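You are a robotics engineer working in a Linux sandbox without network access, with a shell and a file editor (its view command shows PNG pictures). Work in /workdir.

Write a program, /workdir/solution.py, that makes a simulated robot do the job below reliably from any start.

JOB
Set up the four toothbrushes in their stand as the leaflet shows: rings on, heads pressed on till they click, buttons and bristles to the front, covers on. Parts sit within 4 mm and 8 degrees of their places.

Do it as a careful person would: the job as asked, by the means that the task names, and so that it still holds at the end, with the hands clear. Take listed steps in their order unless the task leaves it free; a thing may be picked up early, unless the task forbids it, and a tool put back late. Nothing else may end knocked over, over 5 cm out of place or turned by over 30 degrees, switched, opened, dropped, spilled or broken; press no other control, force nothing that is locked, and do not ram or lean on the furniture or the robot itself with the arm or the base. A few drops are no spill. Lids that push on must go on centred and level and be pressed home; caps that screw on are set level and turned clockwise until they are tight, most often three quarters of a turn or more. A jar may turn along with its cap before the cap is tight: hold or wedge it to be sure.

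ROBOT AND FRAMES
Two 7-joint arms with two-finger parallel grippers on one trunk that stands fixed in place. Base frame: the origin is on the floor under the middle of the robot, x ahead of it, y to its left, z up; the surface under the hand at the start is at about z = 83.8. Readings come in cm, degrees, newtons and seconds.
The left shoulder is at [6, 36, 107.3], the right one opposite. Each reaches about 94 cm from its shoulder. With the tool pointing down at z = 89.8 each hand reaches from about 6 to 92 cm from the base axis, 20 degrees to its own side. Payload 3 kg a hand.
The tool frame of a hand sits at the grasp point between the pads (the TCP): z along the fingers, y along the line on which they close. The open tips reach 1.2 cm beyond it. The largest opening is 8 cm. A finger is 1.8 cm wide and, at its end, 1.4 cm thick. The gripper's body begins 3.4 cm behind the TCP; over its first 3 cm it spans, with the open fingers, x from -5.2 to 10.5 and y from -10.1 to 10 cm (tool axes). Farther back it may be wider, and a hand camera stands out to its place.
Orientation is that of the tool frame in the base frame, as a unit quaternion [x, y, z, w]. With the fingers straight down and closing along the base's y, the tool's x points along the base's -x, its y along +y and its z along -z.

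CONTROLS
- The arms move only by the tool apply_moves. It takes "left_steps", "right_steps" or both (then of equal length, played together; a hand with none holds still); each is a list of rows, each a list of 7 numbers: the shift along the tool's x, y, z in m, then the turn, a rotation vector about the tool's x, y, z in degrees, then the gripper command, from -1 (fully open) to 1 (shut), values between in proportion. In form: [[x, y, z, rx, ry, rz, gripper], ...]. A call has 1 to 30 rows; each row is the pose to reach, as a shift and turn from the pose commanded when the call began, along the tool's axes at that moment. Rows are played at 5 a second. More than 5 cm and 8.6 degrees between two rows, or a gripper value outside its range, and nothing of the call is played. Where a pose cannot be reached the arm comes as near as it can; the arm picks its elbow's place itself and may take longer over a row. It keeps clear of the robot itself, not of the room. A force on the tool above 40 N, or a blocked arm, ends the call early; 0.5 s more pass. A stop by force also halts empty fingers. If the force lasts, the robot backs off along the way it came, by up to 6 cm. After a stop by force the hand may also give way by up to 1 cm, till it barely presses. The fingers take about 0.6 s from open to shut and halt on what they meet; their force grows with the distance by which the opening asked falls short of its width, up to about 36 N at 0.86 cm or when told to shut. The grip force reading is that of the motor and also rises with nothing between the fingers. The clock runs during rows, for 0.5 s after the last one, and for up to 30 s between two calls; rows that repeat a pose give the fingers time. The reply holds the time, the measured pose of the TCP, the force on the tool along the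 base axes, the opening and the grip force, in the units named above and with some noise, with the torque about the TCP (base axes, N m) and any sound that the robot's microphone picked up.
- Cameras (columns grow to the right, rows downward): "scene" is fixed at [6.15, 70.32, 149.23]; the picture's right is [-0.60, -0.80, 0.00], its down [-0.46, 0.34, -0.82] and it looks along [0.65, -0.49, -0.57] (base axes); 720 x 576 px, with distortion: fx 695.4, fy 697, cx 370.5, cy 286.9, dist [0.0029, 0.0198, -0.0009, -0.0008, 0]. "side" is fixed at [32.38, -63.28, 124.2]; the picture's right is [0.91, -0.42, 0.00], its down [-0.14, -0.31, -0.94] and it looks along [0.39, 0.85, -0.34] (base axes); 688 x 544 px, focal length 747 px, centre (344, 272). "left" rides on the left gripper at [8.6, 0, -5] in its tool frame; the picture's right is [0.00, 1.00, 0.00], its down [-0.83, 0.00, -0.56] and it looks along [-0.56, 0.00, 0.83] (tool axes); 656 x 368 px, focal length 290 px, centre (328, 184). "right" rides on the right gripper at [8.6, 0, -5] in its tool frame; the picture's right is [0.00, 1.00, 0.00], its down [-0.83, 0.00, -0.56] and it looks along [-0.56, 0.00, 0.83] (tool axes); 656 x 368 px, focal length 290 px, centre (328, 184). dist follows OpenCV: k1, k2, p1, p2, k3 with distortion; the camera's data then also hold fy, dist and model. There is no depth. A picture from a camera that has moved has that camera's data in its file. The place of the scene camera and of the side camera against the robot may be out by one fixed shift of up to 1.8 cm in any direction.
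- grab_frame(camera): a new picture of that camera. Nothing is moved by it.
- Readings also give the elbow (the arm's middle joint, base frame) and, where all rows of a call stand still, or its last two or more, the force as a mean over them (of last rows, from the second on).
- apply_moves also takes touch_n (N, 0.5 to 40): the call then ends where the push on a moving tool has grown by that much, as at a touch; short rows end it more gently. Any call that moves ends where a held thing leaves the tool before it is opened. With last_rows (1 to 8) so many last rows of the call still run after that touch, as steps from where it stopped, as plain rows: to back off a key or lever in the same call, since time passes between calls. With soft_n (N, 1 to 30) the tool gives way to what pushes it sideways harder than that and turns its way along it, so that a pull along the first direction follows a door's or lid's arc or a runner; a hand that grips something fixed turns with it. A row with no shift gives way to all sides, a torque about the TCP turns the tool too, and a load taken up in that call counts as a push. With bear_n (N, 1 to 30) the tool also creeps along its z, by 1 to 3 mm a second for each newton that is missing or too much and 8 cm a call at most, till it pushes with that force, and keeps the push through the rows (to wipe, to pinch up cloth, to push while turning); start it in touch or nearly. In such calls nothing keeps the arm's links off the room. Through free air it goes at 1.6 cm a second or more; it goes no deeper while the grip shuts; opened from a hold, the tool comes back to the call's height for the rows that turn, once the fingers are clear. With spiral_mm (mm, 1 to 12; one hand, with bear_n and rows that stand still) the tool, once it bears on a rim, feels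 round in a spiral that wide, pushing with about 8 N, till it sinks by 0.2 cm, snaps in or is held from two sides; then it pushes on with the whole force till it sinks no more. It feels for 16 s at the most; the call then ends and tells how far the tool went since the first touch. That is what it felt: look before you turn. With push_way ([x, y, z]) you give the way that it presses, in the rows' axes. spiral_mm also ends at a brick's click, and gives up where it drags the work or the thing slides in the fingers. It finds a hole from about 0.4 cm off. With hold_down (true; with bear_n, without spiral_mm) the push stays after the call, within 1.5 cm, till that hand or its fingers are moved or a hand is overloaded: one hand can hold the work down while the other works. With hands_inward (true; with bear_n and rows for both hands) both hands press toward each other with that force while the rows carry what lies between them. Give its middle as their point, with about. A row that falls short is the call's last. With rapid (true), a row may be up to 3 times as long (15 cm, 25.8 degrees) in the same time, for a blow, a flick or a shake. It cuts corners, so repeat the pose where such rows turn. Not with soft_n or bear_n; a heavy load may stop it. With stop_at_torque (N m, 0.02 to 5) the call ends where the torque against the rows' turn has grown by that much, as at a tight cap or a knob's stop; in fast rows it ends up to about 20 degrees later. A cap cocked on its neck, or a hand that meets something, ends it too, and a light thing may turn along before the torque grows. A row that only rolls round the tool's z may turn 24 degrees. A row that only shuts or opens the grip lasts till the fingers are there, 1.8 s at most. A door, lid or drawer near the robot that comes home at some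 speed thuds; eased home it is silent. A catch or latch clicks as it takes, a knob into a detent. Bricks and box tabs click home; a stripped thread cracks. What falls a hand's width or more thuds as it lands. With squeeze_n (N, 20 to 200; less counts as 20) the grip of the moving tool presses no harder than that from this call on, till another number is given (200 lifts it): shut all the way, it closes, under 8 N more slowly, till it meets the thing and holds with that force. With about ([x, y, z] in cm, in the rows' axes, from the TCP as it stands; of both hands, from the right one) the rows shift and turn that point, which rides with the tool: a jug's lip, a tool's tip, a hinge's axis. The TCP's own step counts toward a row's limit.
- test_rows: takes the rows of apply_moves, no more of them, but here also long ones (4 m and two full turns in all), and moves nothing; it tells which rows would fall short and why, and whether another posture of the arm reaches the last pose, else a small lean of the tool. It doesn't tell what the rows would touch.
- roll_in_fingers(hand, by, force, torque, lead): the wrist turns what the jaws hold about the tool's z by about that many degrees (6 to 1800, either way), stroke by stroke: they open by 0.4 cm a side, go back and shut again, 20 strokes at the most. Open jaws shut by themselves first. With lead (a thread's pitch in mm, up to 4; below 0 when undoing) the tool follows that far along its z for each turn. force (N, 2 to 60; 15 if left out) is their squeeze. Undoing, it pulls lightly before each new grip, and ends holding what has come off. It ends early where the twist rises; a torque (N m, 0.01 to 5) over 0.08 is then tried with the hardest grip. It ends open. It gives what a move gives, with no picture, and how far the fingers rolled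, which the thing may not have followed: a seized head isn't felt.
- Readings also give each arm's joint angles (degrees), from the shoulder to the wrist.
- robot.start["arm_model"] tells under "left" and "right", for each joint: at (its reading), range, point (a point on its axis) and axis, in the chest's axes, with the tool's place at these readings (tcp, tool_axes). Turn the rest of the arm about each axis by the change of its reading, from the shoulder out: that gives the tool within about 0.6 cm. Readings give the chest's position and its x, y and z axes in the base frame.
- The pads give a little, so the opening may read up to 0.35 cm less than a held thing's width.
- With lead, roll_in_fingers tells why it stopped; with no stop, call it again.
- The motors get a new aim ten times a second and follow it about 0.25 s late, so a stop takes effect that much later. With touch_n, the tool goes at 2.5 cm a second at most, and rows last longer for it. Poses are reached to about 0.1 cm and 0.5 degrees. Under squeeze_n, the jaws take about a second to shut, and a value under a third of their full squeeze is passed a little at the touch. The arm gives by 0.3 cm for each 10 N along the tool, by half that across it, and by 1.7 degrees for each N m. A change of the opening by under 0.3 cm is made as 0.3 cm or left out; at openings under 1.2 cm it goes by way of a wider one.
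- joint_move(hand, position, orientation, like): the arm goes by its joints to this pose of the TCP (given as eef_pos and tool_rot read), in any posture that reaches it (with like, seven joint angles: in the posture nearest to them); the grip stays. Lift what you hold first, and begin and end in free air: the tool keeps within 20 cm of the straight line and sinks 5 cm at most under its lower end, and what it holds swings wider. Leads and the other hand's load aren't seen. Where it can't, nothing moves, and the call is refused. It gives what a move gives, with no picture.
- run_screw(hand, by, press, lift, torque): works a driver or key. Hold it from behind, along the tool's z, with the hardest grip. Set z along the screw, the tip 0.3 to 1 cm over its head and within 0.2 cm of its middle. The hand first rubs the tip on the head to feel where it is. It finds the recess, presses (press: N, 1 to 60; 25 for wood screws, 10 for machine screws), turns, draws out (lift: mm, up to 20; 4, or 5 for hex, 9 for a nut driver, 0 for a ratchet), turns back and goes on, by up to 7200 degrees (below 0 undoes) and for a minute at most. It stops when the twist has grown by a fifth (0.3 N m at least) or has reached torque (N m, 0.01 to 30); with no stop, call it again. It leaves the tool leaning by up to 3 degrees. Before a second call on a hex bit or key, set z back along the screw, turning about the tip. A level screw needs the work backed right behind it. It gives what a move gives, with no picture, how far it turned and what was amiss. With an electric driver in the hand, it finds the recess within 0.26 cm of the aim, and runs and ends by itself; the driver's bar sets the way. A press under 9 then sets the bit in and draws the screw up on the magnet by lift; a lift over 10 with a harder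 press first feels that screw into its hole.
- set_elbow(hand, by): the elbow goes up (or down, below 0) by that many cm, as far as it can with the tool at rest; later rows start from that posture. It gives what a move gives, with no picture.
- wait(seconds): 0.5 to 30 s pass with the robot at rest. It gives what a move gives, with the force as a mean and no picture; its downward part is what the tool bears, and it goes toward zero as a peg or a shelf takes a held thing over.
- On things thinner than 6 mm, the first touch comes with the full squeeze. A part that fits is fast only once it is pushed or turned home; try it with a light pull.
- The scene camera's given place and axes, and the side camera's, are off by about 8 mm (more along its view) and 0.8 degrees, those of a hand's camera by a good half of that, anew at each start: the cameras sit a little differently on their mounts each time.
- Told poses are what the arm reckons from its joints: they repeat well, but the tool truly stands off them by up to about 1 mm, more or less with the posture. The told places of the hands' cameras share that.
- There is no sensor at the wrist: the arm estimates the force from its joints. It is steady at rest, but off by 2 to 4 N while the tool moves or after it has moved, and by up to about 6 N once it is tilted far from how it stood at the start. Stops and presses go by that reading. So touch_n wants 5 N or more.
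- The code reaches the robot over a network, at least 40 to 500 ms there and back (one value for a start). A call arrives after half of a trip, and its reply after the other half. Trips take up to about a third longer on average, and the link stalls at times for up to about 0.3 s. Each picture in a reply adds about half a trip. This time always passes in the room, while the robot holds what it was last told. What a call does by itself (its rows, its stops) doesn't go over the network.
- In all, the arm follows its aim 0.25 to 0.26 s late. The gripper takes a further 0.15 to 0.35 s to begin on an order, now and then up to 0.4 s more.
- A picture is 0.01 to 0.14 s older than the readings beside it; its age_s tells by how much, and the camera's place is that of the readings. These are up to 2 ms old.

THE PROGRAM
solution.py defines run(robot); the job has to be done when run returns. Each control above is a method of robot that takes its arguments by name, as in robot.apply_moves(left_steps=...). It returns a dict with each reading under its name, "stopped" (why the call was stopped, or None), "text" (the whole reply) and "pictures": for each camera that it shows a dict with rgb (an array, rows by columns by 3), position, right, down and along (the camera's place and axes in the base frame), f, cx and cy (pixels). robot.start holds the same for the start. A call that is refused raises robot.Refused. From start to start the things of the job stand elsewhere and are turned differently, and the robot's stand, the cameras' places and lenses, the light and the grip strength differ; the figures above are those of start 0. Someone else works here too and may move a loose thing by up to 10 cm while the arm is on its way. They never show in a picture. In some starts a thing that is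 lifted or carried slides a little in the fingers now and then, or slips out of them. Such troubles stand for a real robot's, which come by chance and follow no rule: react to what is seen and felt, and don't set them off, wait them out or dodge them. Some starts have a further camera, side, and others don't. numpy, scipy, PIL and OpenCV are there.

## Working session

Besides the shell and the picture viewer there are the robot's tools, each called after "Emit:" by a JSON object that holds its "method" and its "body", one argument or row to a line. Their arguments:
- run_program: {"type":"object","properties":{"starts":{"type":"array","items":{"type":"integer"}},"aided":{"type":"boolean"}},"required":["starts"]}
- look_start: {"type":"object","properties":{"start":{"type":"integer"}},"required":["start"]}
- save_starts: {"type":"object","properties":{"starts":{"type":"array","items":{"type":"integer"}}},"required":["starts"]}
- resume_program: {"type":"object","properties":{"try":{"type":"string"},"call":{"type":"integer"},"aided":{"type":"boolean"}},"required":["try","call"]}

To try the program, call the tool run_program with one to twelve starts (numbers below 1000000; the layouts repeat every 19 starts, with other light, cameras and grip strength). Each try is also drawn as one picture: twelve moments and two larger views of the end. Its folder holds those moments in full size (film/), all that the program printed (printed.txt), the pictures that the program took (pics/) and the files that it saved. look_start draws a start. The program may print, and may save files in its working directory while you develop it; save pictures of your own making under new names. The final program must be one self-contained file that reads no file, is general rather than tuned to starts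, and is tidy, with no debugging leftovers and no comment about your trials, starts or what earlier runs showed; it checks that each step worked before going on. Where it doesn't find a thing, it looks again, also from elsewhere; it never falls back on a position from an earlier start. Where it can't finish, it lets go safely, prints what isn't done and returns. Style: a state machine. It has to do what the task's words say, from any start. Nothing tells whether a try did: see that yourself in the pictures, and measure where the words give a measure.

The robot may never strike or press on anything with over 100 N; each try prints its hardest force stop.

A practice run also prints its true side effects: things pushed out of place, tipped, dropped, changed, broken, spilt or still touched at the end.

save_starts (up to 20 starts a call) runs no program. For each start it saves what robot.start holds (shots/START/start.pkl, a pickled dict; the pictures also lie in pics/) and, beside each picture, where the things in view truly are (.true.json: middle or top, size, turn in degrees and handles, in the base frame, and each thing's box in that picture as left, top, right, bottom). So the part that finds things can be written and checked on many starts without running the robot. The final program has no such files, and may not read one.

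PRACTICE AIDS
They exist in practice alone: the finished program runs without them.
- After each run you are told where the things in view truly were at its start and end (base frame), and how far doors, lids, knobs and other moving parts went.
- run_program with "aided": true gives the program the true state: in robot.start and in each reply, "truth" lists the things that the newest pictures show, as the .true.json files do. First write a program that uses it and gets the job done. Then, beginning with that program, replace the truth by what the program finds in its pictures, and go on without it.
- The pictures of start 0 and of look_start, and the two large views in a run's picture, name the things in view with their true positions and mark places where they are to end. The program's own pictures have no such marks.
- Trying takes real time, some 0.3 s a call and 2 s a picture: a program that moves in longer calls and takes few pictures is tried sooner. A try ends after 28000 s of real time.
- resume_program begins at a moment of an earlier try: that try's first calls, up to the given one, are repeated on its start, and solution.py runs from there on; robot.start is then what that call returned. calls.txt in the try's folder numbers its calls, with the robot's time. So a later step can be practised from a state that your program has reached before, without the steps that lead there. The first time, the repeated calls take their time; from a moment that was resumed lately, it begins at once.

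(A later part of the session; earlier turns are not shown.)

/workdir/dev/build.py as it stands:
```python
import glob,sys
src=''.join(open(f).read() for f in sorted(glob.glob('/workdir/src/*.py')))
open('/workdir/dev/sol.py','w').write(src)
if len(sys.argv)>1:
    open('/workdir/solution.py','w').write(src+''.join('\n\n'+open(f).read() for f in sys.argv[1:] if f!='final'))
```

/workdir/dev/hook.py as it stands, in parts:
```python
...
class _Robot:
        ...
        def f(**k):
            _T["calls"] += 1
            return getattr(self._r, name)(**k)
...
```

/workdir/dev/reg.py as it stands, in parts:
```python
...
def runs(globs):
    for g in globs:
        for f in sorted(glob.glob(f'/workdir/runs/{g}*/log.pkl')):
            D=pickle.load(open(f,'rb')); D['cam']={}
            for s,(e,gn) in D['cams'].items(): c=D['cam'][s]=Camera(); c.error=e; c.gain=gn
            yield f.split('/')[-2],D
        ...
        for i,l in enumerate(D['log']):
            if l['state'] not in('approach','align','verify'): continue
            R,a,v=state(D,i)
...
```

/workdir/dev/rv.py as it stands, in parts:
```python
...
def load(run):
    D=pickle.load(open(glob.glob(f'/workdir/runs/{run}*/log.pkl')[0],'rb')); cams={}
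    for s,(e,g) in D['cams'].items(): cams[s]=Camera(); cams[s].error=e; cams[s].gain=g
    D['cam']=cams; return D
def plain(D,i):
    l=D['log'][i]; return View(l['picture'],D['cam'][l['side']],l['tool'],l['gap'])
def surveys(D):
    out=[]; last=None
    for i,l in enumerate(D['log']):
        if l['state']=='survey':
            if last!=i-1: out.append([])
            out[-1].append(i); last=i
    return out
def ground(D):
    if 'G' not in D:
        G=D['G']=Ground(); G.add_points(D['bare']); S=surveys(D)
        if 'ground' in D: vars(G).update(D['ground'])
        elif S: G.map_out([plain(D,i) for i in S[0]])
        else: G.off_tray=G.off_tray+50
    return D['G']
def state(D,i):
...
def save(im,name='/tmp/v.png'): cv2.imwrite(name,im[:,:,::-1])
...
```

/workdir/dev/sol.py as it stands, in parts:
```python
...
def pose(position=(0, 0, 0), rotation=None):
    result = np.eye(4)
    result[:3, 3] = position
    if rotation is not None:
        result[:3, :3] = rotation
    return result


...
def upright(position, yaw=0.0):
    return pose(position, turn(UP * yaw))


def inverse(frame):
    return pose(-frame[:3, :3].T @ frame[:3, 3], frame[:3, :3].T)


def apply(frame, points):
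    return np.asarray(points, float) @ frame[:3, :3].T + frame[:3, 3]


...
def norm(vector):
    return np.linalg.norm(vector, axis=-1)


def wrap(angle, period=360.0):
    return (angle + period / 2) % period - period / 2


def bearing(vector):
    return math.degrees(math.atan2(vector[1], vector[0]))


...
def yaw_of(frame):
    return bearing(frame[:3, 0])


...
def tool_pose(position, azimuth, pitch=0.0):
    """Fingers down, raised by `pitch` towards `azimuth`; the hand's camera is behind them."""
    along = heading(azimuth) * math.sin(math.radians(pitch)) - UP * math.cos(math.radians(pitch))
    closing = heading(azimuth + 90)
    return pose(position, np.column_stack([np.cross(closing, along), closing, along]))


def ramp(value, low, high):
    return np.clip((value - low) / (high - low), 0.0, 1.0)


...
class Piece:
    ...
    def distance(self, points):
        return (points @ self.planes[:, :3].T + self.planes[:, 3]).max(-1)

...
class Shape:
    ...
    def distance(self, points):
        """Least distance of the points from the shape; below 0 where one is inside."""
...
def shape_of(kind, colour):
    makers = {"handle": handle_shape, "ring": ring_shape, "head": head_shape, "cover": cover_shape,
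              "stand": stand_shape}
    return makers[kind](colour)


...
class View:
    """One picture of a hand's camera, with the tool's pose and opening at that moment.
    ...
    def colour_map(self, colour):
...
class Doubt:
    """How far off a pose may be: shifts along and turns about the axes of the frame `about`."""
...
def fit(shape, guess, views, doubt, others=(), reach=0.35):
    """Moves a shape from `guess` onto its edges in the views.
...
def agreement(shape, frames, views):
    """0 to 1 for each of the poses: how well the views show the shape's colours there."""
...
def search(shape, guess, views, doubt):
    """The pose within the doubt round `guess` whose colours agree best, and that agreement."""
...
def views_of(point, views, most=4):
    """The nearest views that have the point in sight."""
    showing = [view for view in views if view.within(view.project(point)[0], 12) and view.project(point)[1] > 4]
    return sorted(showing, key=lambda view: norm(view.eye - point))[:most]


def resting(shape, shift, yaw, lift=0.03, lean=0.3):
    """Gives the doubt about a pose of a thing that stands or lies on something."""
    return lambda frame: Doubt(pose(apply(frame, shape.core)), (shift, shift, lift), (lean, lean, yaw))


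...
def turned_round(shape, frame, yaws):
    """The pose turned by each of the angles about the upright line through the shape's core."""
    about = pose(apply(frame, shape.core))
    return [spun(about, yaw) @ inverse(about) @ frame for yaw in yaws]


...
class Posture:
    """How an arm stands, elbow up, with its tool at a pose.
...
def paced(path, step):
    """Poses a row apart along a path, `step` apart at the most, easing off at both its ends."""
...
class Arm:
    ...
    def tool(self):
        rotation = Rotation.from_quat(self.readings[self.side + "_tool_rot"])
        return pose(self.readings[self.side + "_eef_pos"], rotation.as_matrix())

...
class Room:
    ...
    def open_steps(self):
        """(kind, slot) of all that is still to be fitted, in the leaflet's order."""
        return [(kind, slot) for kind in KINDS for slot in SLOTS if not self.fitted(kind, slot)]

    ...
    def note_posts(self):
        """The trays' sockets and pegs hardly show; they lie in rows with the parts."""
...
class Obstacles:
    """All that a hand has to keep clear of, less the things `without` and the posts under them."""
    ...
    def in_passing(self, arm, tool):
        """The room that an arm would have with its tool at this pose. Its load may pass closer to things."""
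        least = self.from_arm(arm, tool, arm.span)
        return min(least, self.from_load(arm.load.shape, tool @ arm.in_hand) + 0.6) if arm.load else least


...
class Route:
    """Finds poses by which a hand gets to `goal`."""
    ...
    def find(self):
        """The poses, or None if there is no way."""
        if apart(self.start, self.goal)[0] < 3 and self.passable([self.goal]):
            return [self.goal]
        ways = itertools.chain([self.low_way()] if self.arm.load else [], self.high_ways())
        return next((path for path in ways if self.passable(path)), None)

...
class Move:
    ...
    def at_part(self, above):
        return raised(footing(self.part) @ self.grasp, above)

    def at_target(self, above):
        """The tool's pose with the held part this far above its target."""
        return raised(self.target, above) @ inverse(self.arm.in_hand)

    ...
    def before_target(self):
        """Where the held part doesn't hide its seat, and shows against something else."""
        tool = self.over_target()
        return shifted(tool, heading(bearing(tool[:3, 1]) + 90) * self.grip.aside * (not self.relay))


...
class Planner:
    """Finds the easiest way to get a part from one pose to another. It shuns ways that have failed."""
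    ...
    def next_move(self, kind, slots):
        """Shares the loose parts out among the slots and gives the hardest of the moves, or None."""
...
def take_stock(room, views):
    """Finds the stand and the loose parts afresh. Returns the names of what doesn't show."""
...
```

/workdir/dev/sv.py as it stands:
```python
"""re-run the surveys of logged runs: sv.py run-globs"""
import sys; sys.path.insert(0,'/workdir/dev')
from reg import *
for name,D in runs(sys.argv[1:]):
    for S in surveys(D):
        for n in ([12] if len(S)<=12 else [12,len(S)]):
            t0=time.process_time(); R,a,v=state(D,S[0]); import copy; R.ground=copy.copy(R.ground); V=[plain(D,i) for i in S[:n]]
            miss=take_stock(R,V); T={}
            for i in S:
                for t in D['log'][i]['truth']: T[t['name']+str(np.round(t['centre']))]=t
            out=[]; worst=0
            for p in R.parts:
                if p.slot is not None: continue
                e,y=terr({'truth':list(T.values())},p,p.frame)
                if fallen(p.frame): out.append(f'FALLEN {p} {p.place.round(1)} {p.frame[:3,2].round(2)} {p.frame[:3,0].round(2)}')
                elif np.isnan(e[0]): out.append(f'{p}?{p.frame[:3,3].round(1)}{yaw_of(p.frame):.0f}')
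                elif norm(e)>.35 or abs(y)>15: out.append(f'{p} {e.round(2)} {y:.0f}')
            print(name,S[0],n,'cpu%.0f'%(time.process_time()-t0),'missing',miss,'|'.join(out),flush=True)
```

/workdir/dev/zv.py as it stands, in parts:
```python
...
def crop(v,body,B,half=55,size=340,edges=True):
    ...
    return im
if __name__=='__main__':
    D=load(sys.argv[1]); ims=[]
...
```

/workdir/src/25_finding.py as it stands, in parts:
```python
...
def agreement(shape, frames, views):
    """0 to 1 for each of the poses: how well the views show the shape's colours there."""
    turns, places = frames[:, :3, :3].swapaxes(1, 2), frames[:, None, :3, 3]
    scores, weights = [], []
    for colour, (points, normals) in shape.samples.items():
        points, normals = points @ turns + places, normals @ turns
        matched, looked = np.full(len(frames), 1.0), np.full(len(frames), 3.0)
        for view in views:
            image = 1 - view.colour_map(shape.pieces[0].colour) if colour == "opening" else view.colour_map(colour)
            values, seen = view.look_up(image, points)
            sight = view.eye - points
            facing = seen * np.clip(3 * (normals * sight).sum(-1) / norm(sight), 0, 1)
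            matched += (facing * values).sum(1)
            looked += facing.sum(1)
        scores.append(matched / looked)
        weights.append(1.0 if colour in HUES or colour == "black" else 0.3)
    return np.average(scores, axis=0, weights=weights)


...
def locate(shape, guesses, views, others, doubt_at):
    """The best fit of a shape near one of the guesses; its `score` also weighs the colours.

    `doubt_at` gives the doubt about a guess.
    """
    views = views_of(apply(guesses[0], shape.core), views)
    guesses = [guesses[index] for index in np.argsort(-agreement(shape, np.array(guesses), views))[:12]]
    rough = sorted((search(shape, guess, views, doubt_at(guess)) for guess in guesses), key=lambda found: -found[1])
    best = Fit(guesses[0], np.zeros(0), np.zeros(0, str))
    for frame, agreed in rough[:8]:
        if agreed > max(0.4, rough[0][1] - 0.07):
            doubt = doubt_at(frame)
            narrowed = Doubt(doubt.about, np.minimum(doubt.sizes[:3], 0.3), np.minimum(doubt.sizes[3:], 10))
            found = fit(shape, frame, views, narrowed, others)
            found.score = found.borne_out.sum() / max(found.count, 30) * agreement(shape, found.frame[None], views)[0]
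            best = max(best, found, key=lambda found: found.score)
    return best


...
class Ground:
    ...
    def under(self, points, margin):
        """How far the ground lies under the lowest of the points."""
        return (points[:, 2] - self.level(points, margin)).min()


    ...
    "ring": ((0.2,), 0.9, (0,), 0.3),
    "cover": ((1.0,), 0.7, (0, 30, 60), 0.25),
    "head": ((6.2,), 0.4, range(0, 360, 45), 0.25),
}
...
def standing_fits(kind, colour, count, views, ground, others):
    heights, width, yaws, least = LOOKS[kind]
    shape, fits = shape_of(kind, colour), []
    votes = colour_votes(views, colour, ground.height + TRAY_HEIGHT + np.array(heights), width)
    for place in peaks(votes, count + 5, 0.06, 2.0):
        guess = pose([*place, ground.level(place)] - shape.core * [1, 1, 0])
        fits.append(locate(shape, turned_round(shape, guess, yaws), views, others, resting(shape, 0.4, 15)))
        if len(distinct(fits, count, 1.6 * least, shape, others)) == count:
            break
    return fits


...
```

```bash
cd /workdir && cat > /tmp/a.py <<'E'
import sys; sys.path.insert(0,'/workdir/dev')
from reg import *
import sol
name,D=next(runs([sys.argv[1]])); s0=int(sys.argv[2]); n=int(sys.argv[3])
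od=sol.distinct; last=[None]
def dd(fits,count,least,shape,others):
    r=od(fits,count,least,shape,others)
    if least<.35 and shape.pieces[0].colour in('blue','bristle'):
        print(shape.pieces[0].colour,count,[(apply(f.frame,shape.core).round(1).tolist(),round(yaw_of(f.frame)),round(float(f.score),2),round(f.support,2),f.count) for f in fits])
    return r
sol.distinct=dd
R,a,v=state(D,s0); V=[plain(D,i) for i in range(s0,s0+n)]
print(take_stock(R,V))
T={}
for i in range(s0,s0+n):
    for t in D['log'][i]['truth']: T[t['name']+str(np.round(t['centre']))]=t
for t in T.values():
    if 'head' in t['name'] or 'cover' in t['name']: print(t['name'],t['centre'],t['yaw']-90,t['tilt'])
E
export OMP_NUM_THREADS=1; (python3 /tmp/a.py 020_start2 53 12 > /tmp/o1; python3 /tmp/a.py 020_start18 0 12 >> /tmp/o1) & python3 /tmp/a.py 020_start2 53 24 > /tmp/o2; wait; cat /tmp/o1 /tmp/o2
```

```text
bristle 4 [([80.1, -22.4, 91.1], 178, 0.5, 0.84, 266), ([81.1, -2.6, 91.2], 174, 0.51, 0.84, 268), ([73.1, 8.4, 90.3], -150, 0.51, 0.77, 293), ([69.9, -6.8, 91.1], 12, 0.08, 0.17, 300), ([69.1, -17.7, 91.1], 58, 0.07, 0.15, 307), ([69.7, -12.5, 91.1], -24, 0.07, 0.17, 284), ([70.0, -1.6, 91.1], -16, 0.07, 0.16, 296), ([92.7, -1.1, 90.3], 27, 0.07, 0.18, 236), ([69.2, -23.0, 91.1], 35, 0.08, 0.19, 277)]
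blue 4 [([71.7, -22.0, 85.9], 86, 0.54, 0.95, 166), ([72.8, -2.2, 85.9], 86, 0.55, 0.97, 162), ([72.1, -15.4, 85.9], 87, 0.55, 1.0, 161), ([72.4, -8.8, 85.9], 87, 0.55, 0.99, 162)]
bristle 1 [([72.4, -21.9, 85.1], 146, 0.01, 0.02, 166), ([76.5, 9.9, 85.0], -96, 0.14, 0.36, 118), ([86.0, -21.0, 84.6], -105, 0.0, 0.0, 0), ([72.5, -15.7, 85.8], 86, 0.29, 0.37, 233), ([87.5, -4.0, 84.5], -30, 0.0, 0.0, 0), ([72.4, -15.2, 85.6], -81, 0.03, 0.04, 199)]
[]
blue brush cover [72.7, -2.1, 85.8] -183.0 0
blue brush cover [72.4, -8.7, 85.8] -183.0 0
blue brush cover [72.0, -15.3, 85.8] -183.0 0
blue brush cover [71.7, -21.9, 85.8] -183.0 0
white brush head [81.6, -2.6, 88.2] -183.0 0
white brush head [50.7, -5.0, 0.7] 61.0 95
white brush head [73.5, 8.8, 87.4] -149.0 0
bristle 4 [([83.8, -10.9, 91.1], 178, 0.55, 0.86, 253), ([84.0, -23.8, 91.1], 148, 0.58, 0.89, 257), ([84.0, -30.7, 91.1], 127, 0.37, 0.55, 211), ([84.0, -18.0, 91.1], -135, 0.59, 0.87, 237), ([72.6, -18.9, 91.1], -100, 0.11, 0.18, 261), ([72.4, -14.3, 91.1], 93, 0.07, 0.14, 277), ([71.7, -29.0, 90.3], 10, 0.13, 0.3, 266), ([72.6, -24.6, 91.1], 37, 0.07, 0.17, 273), ([72.1, -8.8, 91.1], -10, 0.1, 0.21, 287)]
blue 4 [([75.5, -11.0, 85.8], 91, 0.6, 1.0, 141), ([75.5, -17.6, 85.9], 90, 0.61, 0.99, 139), ([74.5, -29.3, 85.9], -9, 0.44, 0.56, 134), ([75.5, -24.2, 85.9], 91, 0.61, 1.0, 143)]
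[]
blue brush cover [75.5, -10.8, 85.8] -179.0 0
blue brush cover [75.6, -17.4, 85.8] -179.0 0
blue brush cover [75.7, -24.0, 85.8] -179.0 0
blue brush cover [74.0, -29.0, 85.8] -96.0 0
white brush head [84.5, -10.7, 88.2] -179.0 0
white brush head [84.5, -17.4, 88.2] -139.0 0
white brush head [84.6, -23.9, 88.2] -209.0 0
bristle 4 [([80.1, -22.4, 91.1], 173, 0.56, 0.86, 291), ([81.2, -2.6, 91.1], 173, 0.54, 0.87, 270), ([73.0, 8.4, 90.4], -150, 0.54, 0.81, 304), ([70.1, -7.3, 91.1], 85, 0.1, 0.16, 304), ([69.7, -17.5, 91.1], -72, 0.06, 0.14, 279), ([69.5, -12.1, 91.1], 66, 0.07, 0.14, 294), ([70.1, -1.6, 91.1], -17, 0.08, 0.15, 303), ([92.8, -1.3, 90.3], 11, 0.05, 0.14, 269), ([69.5, -22.8, 91.1], -117, 0.08, 0.15, 263)]
blue 4 [([72.3, -21.9, 85.8], 9, 0.23, 0.36, 165), ([72.8, -2.2, 85.8], 85, 0.61, 0.98, 164), ([72.1, -15.4, 85.8], 87, 0.51, 0.97, 157), ([72.4, -8.8, 85.9], 87, 0.53, 0.98, 164), ([72.3, -22.0, 85.8], -3, 0.21, 0.33, 163), ([87.2, -4.0, 85.0], 0, 0.0, 0.0, 0), ([76.5, 9.8, 85.0], 60, 0.0, 0.0, 0), ([73.4, -1.4, 85.9], 6, 0.05, 0.1, 165), ([85.5, -21.3, 85.0], 60, 0.0, 0.0, 0)]
bristle 1 [([72.2, -22.4, 86.4], -33, 0.19, 0.26, 322), ([72.3, -22.2, 84.6], 65, 0.23, 0.34, 319), ([76.8, 10.0, 84.5], -90, 0.0, 0.0, 0), ([87.8, -4.1, 84.4], -13, 0.29, 0.57, 196), ([85.9, -21.0, 84.5], -79, 0.25, 0.56, 197), ([73.4, -15.3, 85.4], -67, 0.01, 0.02, 236), ([73.2, -2.2, 85.3], -72, 0.05, 0.06, 193)]
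['cover']
blue brush cover [72.7, -2.1, 85.8] -183.0 0
blue brush cover [72.4, -8.7, 85.8] -183.0 0
blue brush cover [72.0, -15.3, 85.8] -183.0 0
blue brush cover [71.7, -21.9, 85.8] -183.0 0
white brush head [81.6, -2.6, 88.2] -183.0 0
white brush head [50.7, -5.0, 0.7] 61.0 95
white brush head [73.5, 8.8, 87.4] -149.0 0
```

```bash
cd /workdir && cat > /tmp/b.py <<'E'
import sys; sys.path.insert(0,'/workdir/dev')
from reg import *
from zv import crop
def show(run,s0,n,kind,colour,frames,half=40):
    name,D=next(runs([run])); V=[plain(D,i) for i in range(s0,s0+n)]; sh=shape_of(kind,colour)
    vs=views_of(apply(frames[0],sh.core),V)
    rows=[]
    for f in frames:
        print(agreement(sh,f[None],vs))
        rows.append(np.hstack([crop(v,(sh,f),[],half=half,size=260) for v in vs]))
    def cm(v,c):
        w=View(dict(v.picture,rgb=np.repeat((v.colour_map(c)*255).astype(np.uint8)[...,None],3,2)),v.camera,v.tool,v.gap); return crop(w,(sh,frames[0]),[],half=half,size=260,edges=False)
    rows.append(np.hstack([cm(v,colour) for v in vs]))
    if kind=='head': rows.append(np.hstack([cm(v,'white') for v in vs]))
    return np.vstack(rows)
if __name__=='__main__':
  save(show('020_start2',53,24,'cover','blue',[upright((71.7,-21.9,84.6),-3),upright((72.3,-21.9,84.6),9)]))
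  save(show('020_start18',0,12,'head','bristle',[upright((84.7,-30.6,84.6),180),upright((84.4,-31.2,84.6),127)],60),'/tmp/w.png')
E
python3 /tmp/b.py
```

```text
[0.488]
[0.613]
[0.618]
[0.675]
```

View /tmp/v.png

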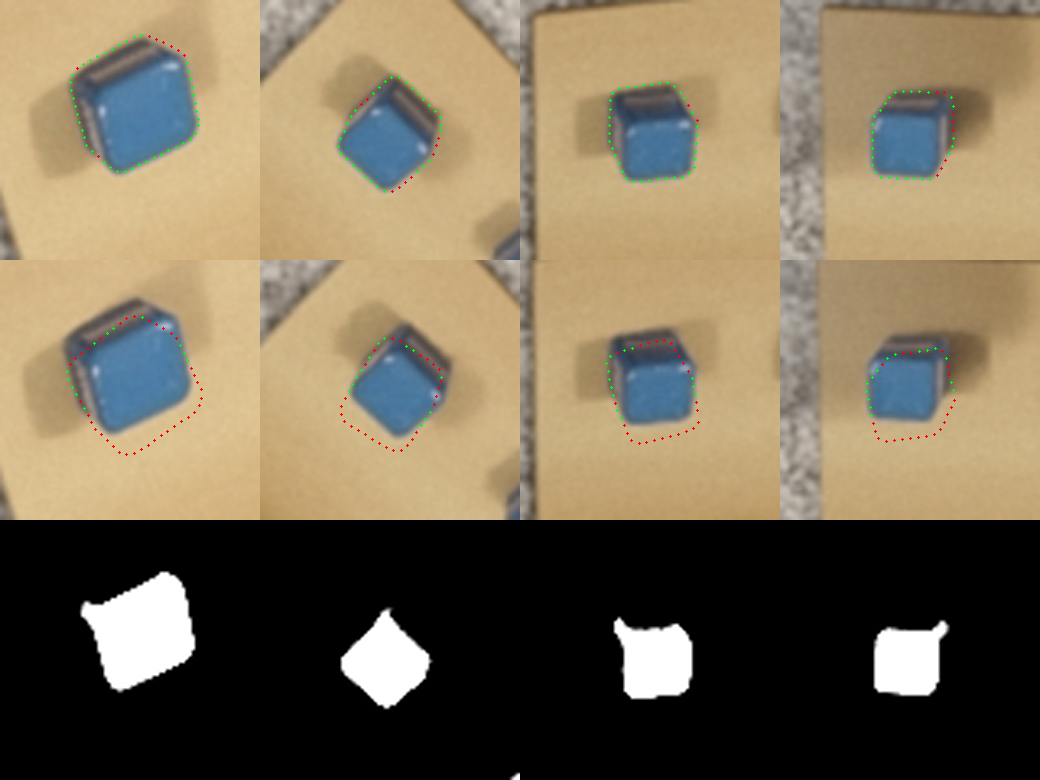

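View /tmp/w.png

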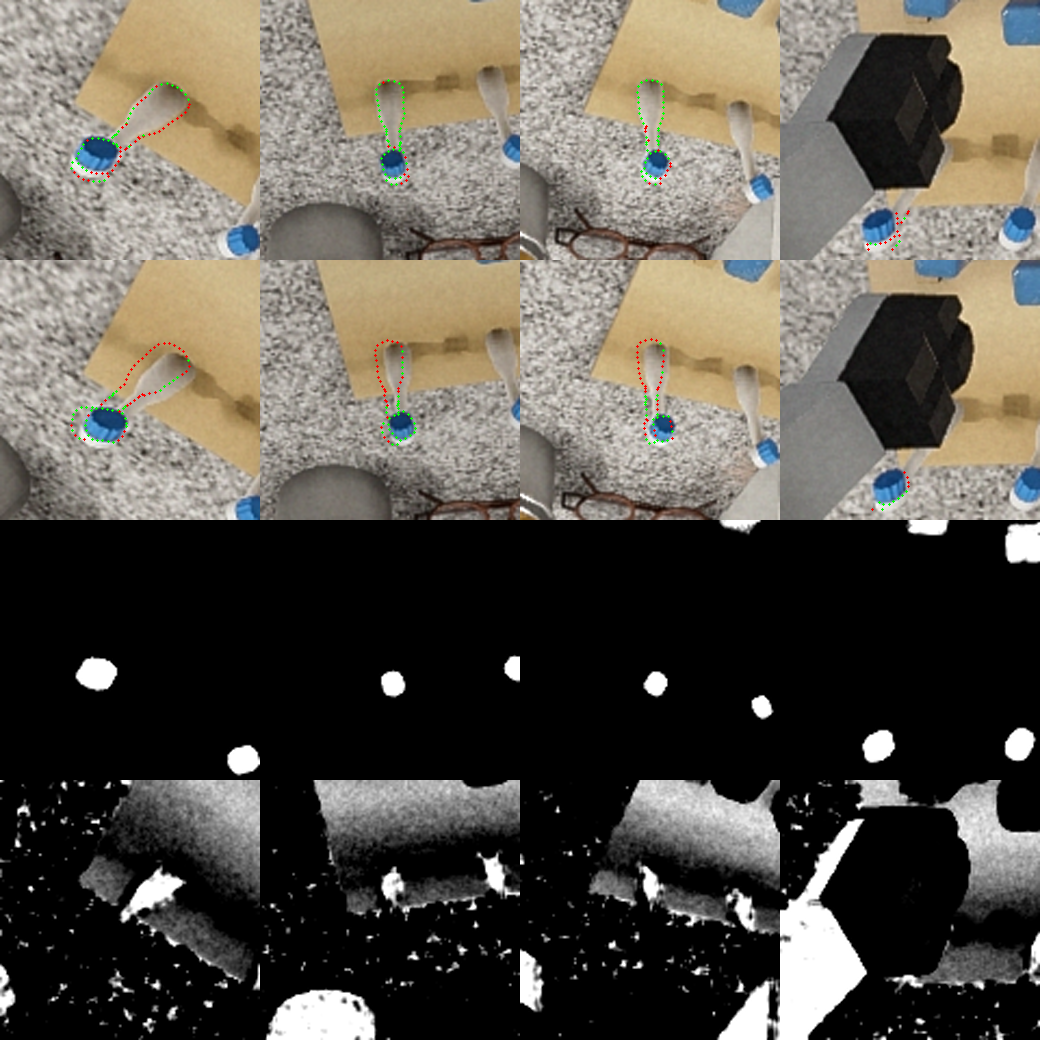

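```bash
cd /workdir && cat > /tmp/c.py <<'E'
import sys; sys.path.insert(0,'/workdir/dev')
from reg import *
import sol
name,D=next(runs(['020_start18'])); V=[plain(D,i) for i in range(12)]; sh=shape_of('head','bristle')
g=pose([84.0,-30.7,84.6]-sh.core*[1,1,0]); vs=views_of(apply(g,sh.core),V); da=resting(sh,.4,15)
for G in turned_round(sh,g,range(0,360,30)):
    f,a=search(sh,G,vs,da(G)); d=da(f); n=Doubt(d.about,np.minimum(d.sizes[:3],.3),np.minimum(d.sizes[3:],10))
    F=fit(sh,f,vs,n); F2=fit(sh,G,vs,d,reach=.5)
    print(round(yaw_of(G)),'| search',apply(f,sh.core).round(2),round(yaw_of(f)),round(a,2),'| fit',F.frame[:3,3].round(2),round(yaw_of(F.frame)),round(F.support,2),'| direct',F2.frame[:3,3].round(2),round(yaw_of(F2.frame)),round(F2.support,2),agreement(sh,F2.frame[None],vs))
E
python3 /tmp/c.py
```

```text
0 | search [ 83.89 -30.82  91.04] 27 0.73 | fit [ 83.43 -31.01  84.55] 20 0.41 | direct [ 83.3  -30.53  84.6 ] -12 0.41 [0.621]
30 | search [ 83.84 -30.86  91.11] 37 0.73 | fit [ 83.43 -31.16  84.61] 33 0.38 | direct [ 83.41 -30.99  84.59] 21 0.41 [0.6]
60 | search [ 83.96 -30.86  91.08] 52 0.73 | fit [ 83.43 -31.21  84.58] 40 0.39 | direct [ 83.43 -31.2   84.6 ] 40 0.39 [0.673]
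90 | search [ 83.91 -30.75  91.11] 89 0.72 | fit [ 84.19 -31.36  84.61] 106 0.52 | direct [ 84.22 -31.34  84.6 ] 111 0.5 [0.722]
120 | search [ 84.   -30.76  91.08] 102 0.72 | fit [ 84.21 -31.38  84.59] 111 0.51 | direct [ 84.4  -31.26  84.6 ] 126 0.52 [0.678]
150 | search [ 84.02 -30.73  91.12] 104 0.73 | fit [ 84.19 -31.34  84.63] 109 0.51 | direct [ 84.62 -30.71  84.6 ] 179 0.88 [0.625]
180 | search [ 83.96 -30.77  91.11] 119 0.7 | fit [ 84.37 -31.26  84.61] 122 0.52 | direct [ 84.62 -30.71  84.6 ] -180 0.86 [0.617]
-150 | search [ 84.  -30.7  91.1] -150 0.66 | fit [ 84.63 -30.7   84.6 ] -178 0.87 | direct [ 84.63 -30.71  84.6 ] -179 0.86 [0.618]
-120 | search [ 84.03 -30.71  91.09] -108 0.7 | fit [ 84.44 -30.14  84.59] -120 0.43 | direct [ 84.53 -30.26  84.59] -138 0.45 [0.656]
-90 | search [ 84.06 -30.71  91.09] -92 0.71 | fit [ 83.89 -30.02  84.6 ] -83 0.41 | direct [ 84.17 -29.87  84.59] -100 0.42 [0.636]
-60 | search [ 83.96 -30.58  91.07] -60 0.71 | fit [ 83.63 -30.23  84.57] -53 0.37 | direct [ 83.33 -30.36  84.61] -29 0.41 [0.626]
-30 | search [ 83.88 -30.59  91.09] -47 0.72 | fit [ 83.25 -30.36  84.61] -27 0.42 | direct [ 83.29 -30.45  84.61] -19 0.43 [0.625]
```

```bash
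cd /workdir && python3 - <<'E'
p='src/25_finding.py'; s=open(p).read()
s=s.replace('''            facing = seen * np.clip(3 * (normals * sight).sum(-1) / norm(sight), 0, 1)
''','''            facing = seen * np.clip(3 * (normals * sight).sum(-1) / norm(sight), 0, 1)
            if colour == "blue":  # a cover is clear; only its lit faces look blue
                facing *= ramp(normals[..., 2], 0.3, 0.7)
''')
s=s.replace('''    for frame, agreed in rough[:8]:
        if agreed > max(0.4, rough[0][1] - 0.07):''','''    for frame, agreed in rough:
        if agreed > max(0.4, rough[0][1] - 0.15):''')
s=s.replace('''    "head": ((6.2,), 0.4, range(0, 360, 45), 0.25),''','''    "head": ((6.2,), 0.4, range(0, 360, 30), 0.25),''')
s=s.replace('''        fits.append(locate(shape, turned_round(shape, guess, yaws), views, others, resting(shape, 0.4, 15)))''',
'''        doubt_at = resting(shape, 0.4, 4 if kind == "head" else 15)
        fits.append(locate(shape, turned_round(shape, guess, yaws), views, others, doubt_at))''')
open(p,'w').write(s)
E
python3 dev/build.py; export OMP_NUM_THREADS=1; (python3 /tmp/a.py 020_start2 53 12 > /tmp/o1; python3 /tmp/a.py 020_start18 0 12 >> /tmp/o1) & python3 /tmp/a.py 020_start2 53 24 > /tmp/o2; wait; cat /tmp/o1 /tmp/o2 | grep -v "brush"
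```

```text
bristle 4 [([80.1, -22.4, 91.1], 180, 0.49, 0.82, 268), ([81.1, -2.6, 91.2], 176, 0.53, 0.86, 267), ([73.1, 8.4, 90.3], -150, 0.51, 0.77, 294), ([69.9, -6.9, 91.1], 1, 0.08, 0.15, 298), ([69.2, -17.5, 91.1], 3, 0.08, 0.16, 295), ([69.6, -12.1, 91.1], 63, 0.07, 0.15, 280), ([70.0, -1.4, 91.1], -29, 0.06, 0.13, 308), ([92.7, -1.2, 90.3], 26, 0.06, 0.15, 235), ([69.3, -22.9, 91.1], 7, 0.07, 0.19, 272)]
blue 4 [([71.7, -22.0, 85.8], 86, 0.86, 0.96, 166), ([72.8, -2.2, 85.8], 86, 0.88, 0.98, 162), ([72.1, -15.4, 85.9], 87, 0.85, 1.0, 161), ([72.4, -8.8, 85.9], 87, 0.86, 0.98, 162)]
bristle 1 [([72.4, -21.9, 85.1], 146, 0.01, 0.02, 167), ([76.5, 9.9, 85.0], -96, 0.13, 0.35, 116), ([86.0, -21.0, 84.6], -105, 0.0, 0.0, 0), ([72.5, -15.7, 85.8], 86, 0.3, 0.37, 233), ([87.5, -4.0, 84.5], -30, 0.0, 0.0, 0), ([72.3, -15.1, 85.5], -81, 0.04, 0.05, 199)]
[]
bristle 4 [([83.8, -11.0, 91.1], -168, 0.57, 0.85, 247), ([84.0, -23.8, 91.1], 139, 0.59, 0.86, 261), ([83.9, -30.6, 91.1], 167, 0.53, 0.85, 211), ([84.0, -18.0, 91.1], -131, 0.58, 0.86, 240)]
blue 4 [([75.4, -11.0, 85.8], 91, 0.85, 1.0, 141), ([75.5, -17.6, 85.8], 90, 0.87, 0.99, 138), ([73.8, -29.2, 85.8], 84, 0.82, 0.96, 140), ([75.5, -24.2, 85.9], 91, 0.86, 1.0, 143)]
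[]
bristle 4 [([80.1, -22.4, 91.1], 179, 0.55, 0.86, 291), ([81.2, -2.7, 91.1], 178, 0.53, 0.86, 266), ([73.0, 8.4, 90.4], -150, 0.55, 0.83, 305), ([70.2, -7.3, 91.1], 89, 0.09, 0.14, 299), ([69.7, -17.5, 91.1], -70, 0.06, 0.14, 279), ([69.4, -12.1, 91.1], 62, 0.06, 0.12, 292), ([70.5, -0.9, 91.1], -94, 0.09, 0.17, 331), ([92.0, -0.7, 90.3], -30, 0.0, 0.0, 0), ([69.3, -22.9, 91.1], 3, 0.08, 0.17, 255)]
blue 4 [([71.7, -22.0, 85.8], 87, 0.84, 0.95, 166), ([72.8, -2.2, 85.8], 86, 0.85, 0.97, 164), ([72.1, -15.4, 85.8], 87, 0.84, 0.97, 157), ([72.4, -8.8, 85.9], 87, 0.84, 0.98, 164)]
bristle 1 [([72.2, -22.1, 84.8], 49, 0.27, 0.41, 207), ([76.8, 10.0, 84.5], -90, 0.0, 0.0, 0), ([87.8, -4.0, 84.3], -12, 0.29, 0.58, 196), ([85.6, -21.1, 84.5], -102, 0.26, 0.57, 214), ([73.0, -15.1, 85.4], -66, 0.11, 0.17, 182), ([73.2, -2.2, 85.3], -72, 0.05, 0.06, 193)]
[]
```

```bash
cd /workdir && export OMP_NUM_THREADS=1; (python3 /tmp/a.py 020_start2 81 12 > /tmp/o1; python3 /tmp/a.py 020_start2 112 12 >> /tmp/o1) & python3 /tmp/a.py 020_start2 137 24 > /tmp/o2; wait; cat /tmp/o1 /tmp/o2 | grep -v "brush cover" | grep -v ^blue
```

```text
bristle 4 [([73.0, 8.4, 90.4], -149, 0.52, 0.8, 291), ([69.8, 3.6, 90.3], -143, 0.5, 0.78, 289), ([69.9, -6.9, 91.1], 3, 0.08, 0.15, 297), ([69.8, -17.5, 91.1], 153, 0.07, 0.16, 284), ([69.7, -12.2, 91.2], 1, 0.06, 0.13, 280), ([70.3, -1.3, 91.1], 0, 0.06, 0.15, 300), ([92.1, -1.3, 90.3], 2, 0.06, 0.18, 233), ([69.2, -22.9, 91.1], 34, 0.07, 0.18, 278), ([92.2, 2.5, 90.3], 90, 0.0, 0.0, 0)]
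bristle 2 [([78.5, 6.3, 84.7], 53, 0.53, 0.84, 301), ([72.2, -22.4, 85.2], 58, 0.18, 0.36, 209), ([76.5, 9.9, 85.1], -97, 0.15, 0.38, 113), ([72.5, -15.7, 85.7], 68, 0.05, 0.07, 198), ([72.6, 3.8, 84.6], -82, 0.18, 0.45, 211), ([73.1, -14.9, 84.8], -146, 0.1, 0.24, 215)]
['head']
white brush head [80.5, 4.3, 84.6] -126.0 91
white brush head [50.7, -5.0, 0.7] 61.0 95
white brush head [73.5, 8.8, 87.4] -149.0 0
bristle 2 [([70.0, -7.0, 91.1], -1, 0.08, 0.16, 299), ([69.8, -17.1, 91.1], -112, 0.07, 0.14, 297), ([69.7, -12.4, 91.1], -27, 0.06, 0.15, 287), ([70.1, -1.5, 91.1], -28, 0.06, 0.15, 299), ([92.0, -0.8, 90.3], 0, 0.0, 0.0, 0), ([69.2, -22.9, 91.1], 34, 0.07, 0.18, 277), ([92.2, 2.5, 90.3], -30, 0.0, 0.0, 0)]
bristle 2 [([78.3, 6.3, 84.9], 55, 0.6, 0.94, 297), ([72.9, -21.9, 85.8], -157, 0.03, 0.03, 206), ([72.5, -15.6, 85.6], 68, 0.04, 0.05, 194), ([73.7, -2.1, 85.6], 102, 0.06, 0.08, 196), ([73.7, -10.7, 84.5], 27, 0.15, 0.24, 231), ([73.1, -15.5, 85.5], -142, 0.05, 0.1, 195)]
['head']
white brush head [80.5, 4.3, 84.6] -126.0 91
white brush head [50.7, -5.0, 0.7] 61.0 95
white brush head [81.3, 18.4, 101.1] -169.0 0
bristle 2 [([70.3, -7.3, 91.1], 89, 0.1, 0.17, 299), ([69.8, -17.1, 91.1], -91, 0.06, 0.13, 270), ([69.4, -12.0, 91.1], 65, 0.06, 0.12, 291), ([70.3, -1.6, 91.1], 25, 0.09, 0.15, 303), ([92.0, -0.5, 90.3], 0, 0.0, 0.0, 0), ([69.4, -22.9, 91.1], 7, 0.09, 0.19, 261), ([70.0, -6.5, 91.1], -146, 0.06, 0.14, 296)]
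bristle 2 [([78.4, 6.3, 84.8], 54, 0.58, 0.93, 313), ([72.3, -22.5, 85.2], 18, 0.21, 0.29, 211), ([73.4, -14.6, 84.6], -69, 0.13, 0.21, 215), ([73.5, -2.0, 86.2], -102, 0.05, 0.07, 190), ([72.7, -15.1, 85.2], 179, 0.12, 0.15, 197), ([73.2, -10.1, 85.5], 24, 0.16, 0.23, 256)]
['head']
white brush head [80.5, 4.3, 84.6] -126.0 91
white brush head [50.7, -5.0, 0.7] 61.0 95
white brush head [81.3, 18.4, 101.1] -169.0 0
```

```bash
cd /workdir && python3 - <<'E'
p='src/25_finding.py'; s=open(p).read()
s=s.replace('''"cover": ((1.0,), 0.7, (0, 30, 60), 0.25)''','''"cover": ((2.0,), 0.7, (0, 30, 60), 0.4)''').replace('''range(0, 360, 30), 0.25),''','''range(0, 360, 30), 0.35),''')
s=s.replace("count, 1.6 * least, shape","count, least + 0.12, shape")
open(p,'w').write(s)
p='dev/sv.py'; s=open(p).read()
s=s.replace("for S in surveys(D):","for S in surveys(D)[:int(os.environ.get('NS',9))]:").replace("from reg import *","from reg import *\nimport os")
open(p,'w').write(s)
E
python3 dev/build.py; export OMP_NUM_THREADS=1; (NS=1 python3 dev/sv.py 015 016 020 > /tmp/sv.txt 2>&1 &) ; sleep 2
cat > dev/t5.py <<'E'
"""offline planner test on the logged first survey of runs (or on shots): t5.py run-globs"""
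import sys; sys.path.insert(0,'/workdir/dev')
from reg import *
class FA:
    span=property(lambda s:s.gap)
    def __init__(s,side):
        s.side=side; s.sign=1 if side=='left' else -1; s.shoulder=np.array([6,36*s.sign,107.3]); s.load=None; s.gap=8
        s.tool=tool_pose((61,52*s.sign,111),0,-12)
    def held_body(s): return (s.load.shape, s.tool@s.in_hand)
def dbg(R,a,goal):
    O=Obstacles(R)
    for t in (a.tool,goal):
        P=Posture(a.shoulder,t); print('   ',t[:3,3],bearing(t[:3,1])-90,'stretch',P.stretch,'roll',P.roll,P.possible,'clear',O.in_passing(a,t),P.distance(O.points))
def mkroom(D):
    i=next(i for i,l in enumerate(D['log']) if l['state']=='approach'); R,a,v=state(D,i); R.note_posts(); return R
def play(R,name,paths=None):
    A=[FA('left'),FA('right')]; out=[]; t0=time.process_time(); tr=0
    while R.open_steps():
        kind=R.open_steps()[0][0]; m=Planner(R,A,[]).next_move(kind,[sl for k,sl in R.open_steps() if k==kind])
        if not m: out.append(kind+' NONE'); break
        a=m.arm; o=[x for x in A if x is not a][0]; o.tool=FA(o.side).tool; p=m.part; g=m.grip; a.gap=g.opening; fl=''
        hov=m.at_part(g.hover); t1=time.process_time()
        if not Route(R,a,hov).find(): fl+='!go'; dbg(R,a,hov)
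        R.parts.remove(p); a.load=p; a.in_hand=inverse(m.at_part(0))@p.frame; a.gap=g.width; a.tool=m.at_part(g.lift)
        goal=m.before_target(); rt=Route(R,a,goal); r=rt.find(); tr+=time.process_time()-t1
        if not r: fl+='!carry'; dbg(R,a,goal)
        else:
            P=paced([a.tool,*r],1.1 if kind=='handle' else 1.8); C=[apply(x@a.in_hand,p.shape.corners) for x in P]
            Z=np.array([R.ground.under(c,0) for c in C]); fl+=f" n{len(Z)} z{Z.min():.1f}/{np.median(Z):.1f}/{Z.max():.1f}"+(' HIGH' if len(r)<5 else '')
            if paths is not None: paths.append((kind,np.array([c.mean(0) for c in C]),Z))
        d=m.target; a.tool=m.at_target(g.hover); a.load=None; p.frame=d; p.slot=None if m.relay else m.slot; R.parts.append(p)
        out.append(f"{kind[:2]}{'R%s'%d[:2,3].round() if m.relay else m.slot}{a.side[0]} {wrap(m.way[2]-180):.0f}/{m.way[3]:.0f} c{m.cost:.0f}{fl}")
        if len(out)>26: break
    print(name,'edge %.0f'%R.ground.edge,'cpu',round(time.process_time()-t0),round(tr),' | '.join(out),flush=True)
if __name__=='__main__':
    for name,D in runs(sys.argv[1:]):
        play(mkroom(D),name)
E
timeout 500 python3 dev/t5.py 020_start13 020_start2 
```

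```text
020_start13 edge 60 cpu 28 15 ha3l 0/0 c1 n69 z0.5/1.2/4.4 | ha2l 0/0 c2 n44 z0.5/2.7/4.4 | ha1l 0/0 c1 n63 z0.5/1.3/4.4 | ha0l 0/0 c1 n35 z0.5/2.7/4.4 | ri3l 0/0 c1 n48 z0.9/7.3/16.7 | ri1l 0/0 c1 n26 z1.6/8.8/16.7 | ri2l 0/0 c1 n56 z0.9/4.5/16.7 | ri0l 0/0 c1 n33 z0.9/7.7/17.0 | he1r 22/30 c6 n54 z0.5/3.1/16.6 | he0l -10/20 c4 n50 z0.5/7.0/16.6 | he2r 35/25 c4 n41 z0.5/4.9/16.6 | he3r 10/20 c3 n25 z0.8/8.8/16.6 | co1l 0/30 c2 n55 z0.5/15.0/21.8 | co0l 0/20 c2 n47 z0.5/3.4/21.8 | co3r 0/20 c2 n41 z0.6/2.9/21.8 | co2l 0/20 c1 n40 z1.2/6.2/21.8
020_start2 edge 65 cpu 92 14 ha3l 0/30 c2 n78 z0.5/2.3/4.4 | ha2l 0/25 c3 n52 z0.5/2.2/4.4 | ha1l 0/25 c3 n56 z0.5/2.7/4.4 | ha0l 0/20 c2 n33 z0.5/2.7/4.4 | ri3l 0/25 c3 n47 z1.9/8.5/16.6 | ri1l 0/10 c3 n27 z0.8/7.8/16.6 | ri2l 0/20 c2 n51 z0.9/2.3/16.6 | ri0l 0/10 c2 n35 z0.5/2.0/16.6 | heR[76.  9.]r -10/20 c5 n25 z0.5/0.8/2.9 | heR[76.  4.]r 0/25 c5 n25 z0.5/0.8/2.9 | he3r 22/35 c8 n27 z1.7/4.4/16.6 | he2l -35/25 c4 n15 z3.1/11.5/16.6 | heR[77. -5.]r 10/30 c6 n6 z0.8/1.4/3.0 | he1l -35/30 c4 n28 z3.0/16.6/16.6 HIGH | he0l -22/30 c3 n39 z3.0/16.6/16.6 HIGH | co3l 0/35 c7 n39 z1.4/4.6/21.8 | co2l 0/30 c2 n43 z0.5/3.3/21.8 | co1l 0/20 c2 n44 z0.5/2.4/21.8 | co0l 0/10 c1 n37 z0.5/5.5/21.8
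```

```bash
cd /workdir && sleep 300; cat /tmp/sv.txt
```

```text
015_start0 0 12 cpu18 missing [] head?[ 75.1 -18.6  84.6]180
015_start1 0 12 cpu14 missing [] head?[ 77.9 -31.3  84.6]177
015_start9 0 12 cpu19 missing [] head?[ 80.3 -32.2  84.6]-178
016_start10 0 12 cpu15 missing [] head?[ 76.6 -25.   84.6]165
016_start11 0 12 cpu14 missing [] head?[ 77.  -12.8  84.6]168
016_start12 0 12 cpu14 missing [] head?[ 78.4 -17.1  84.6]177
016_start18 0 12 cpu14 missing [] head?[ 84.7 -30.7  84.6]-171
016_start2 0 12 cpu15 missing [] head?[ 80.7 -22.4  84.6]178
016_start3 0 12 cpu14 missing [] head?[ 72.7 -28.3  84.6]-179
016_start4 0 12 cpu14 missing [] head?[ 78.5 -31.   84.6]177
016_start5 0 12 cpu14 missing [] head?[ 77.5 -10.1  84.6]167
016_start6 0 12 cpu13 missing [] head?[ 81.1 -30.4  84.6]169
016_start7 0 12 cpu23 missing [] head?[ 72.1 -33.4  84.6]-175
016_start7 0 24 cpu27 missing [] head?[ 72.2 -33.4  84.6]-180
016_start8 0 12 cpu15 missing [] head?[ 78.6 -22.2  84.6]-177
016_start9 0 12 cpu19 missing [] head?[ 80.3 -32.2  84.6]-178
020_start13 0 12 cpu19 missing [] head?[ 77.2 -25.4  84.6]165
020_start18 0 12 cpu15 missing [] head?[ 84.6 -30.7  84.6]167
020_start2 0 12 cpu14 missing [] head?[ 80.7 -22.5  84.6]-179
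020_start7 0 12 cpu25 missing [] head?[ 72.1 -33.4  84.6]180
020_start7 0 24 cpu23 missing [] head?[ 72.2 -33.4  84.6]176
```

```bash
cd /workdir && python3 dev/build.py dev/hook.py && cp -r src dev/src_ctx6a
```

```text
(no output)
```

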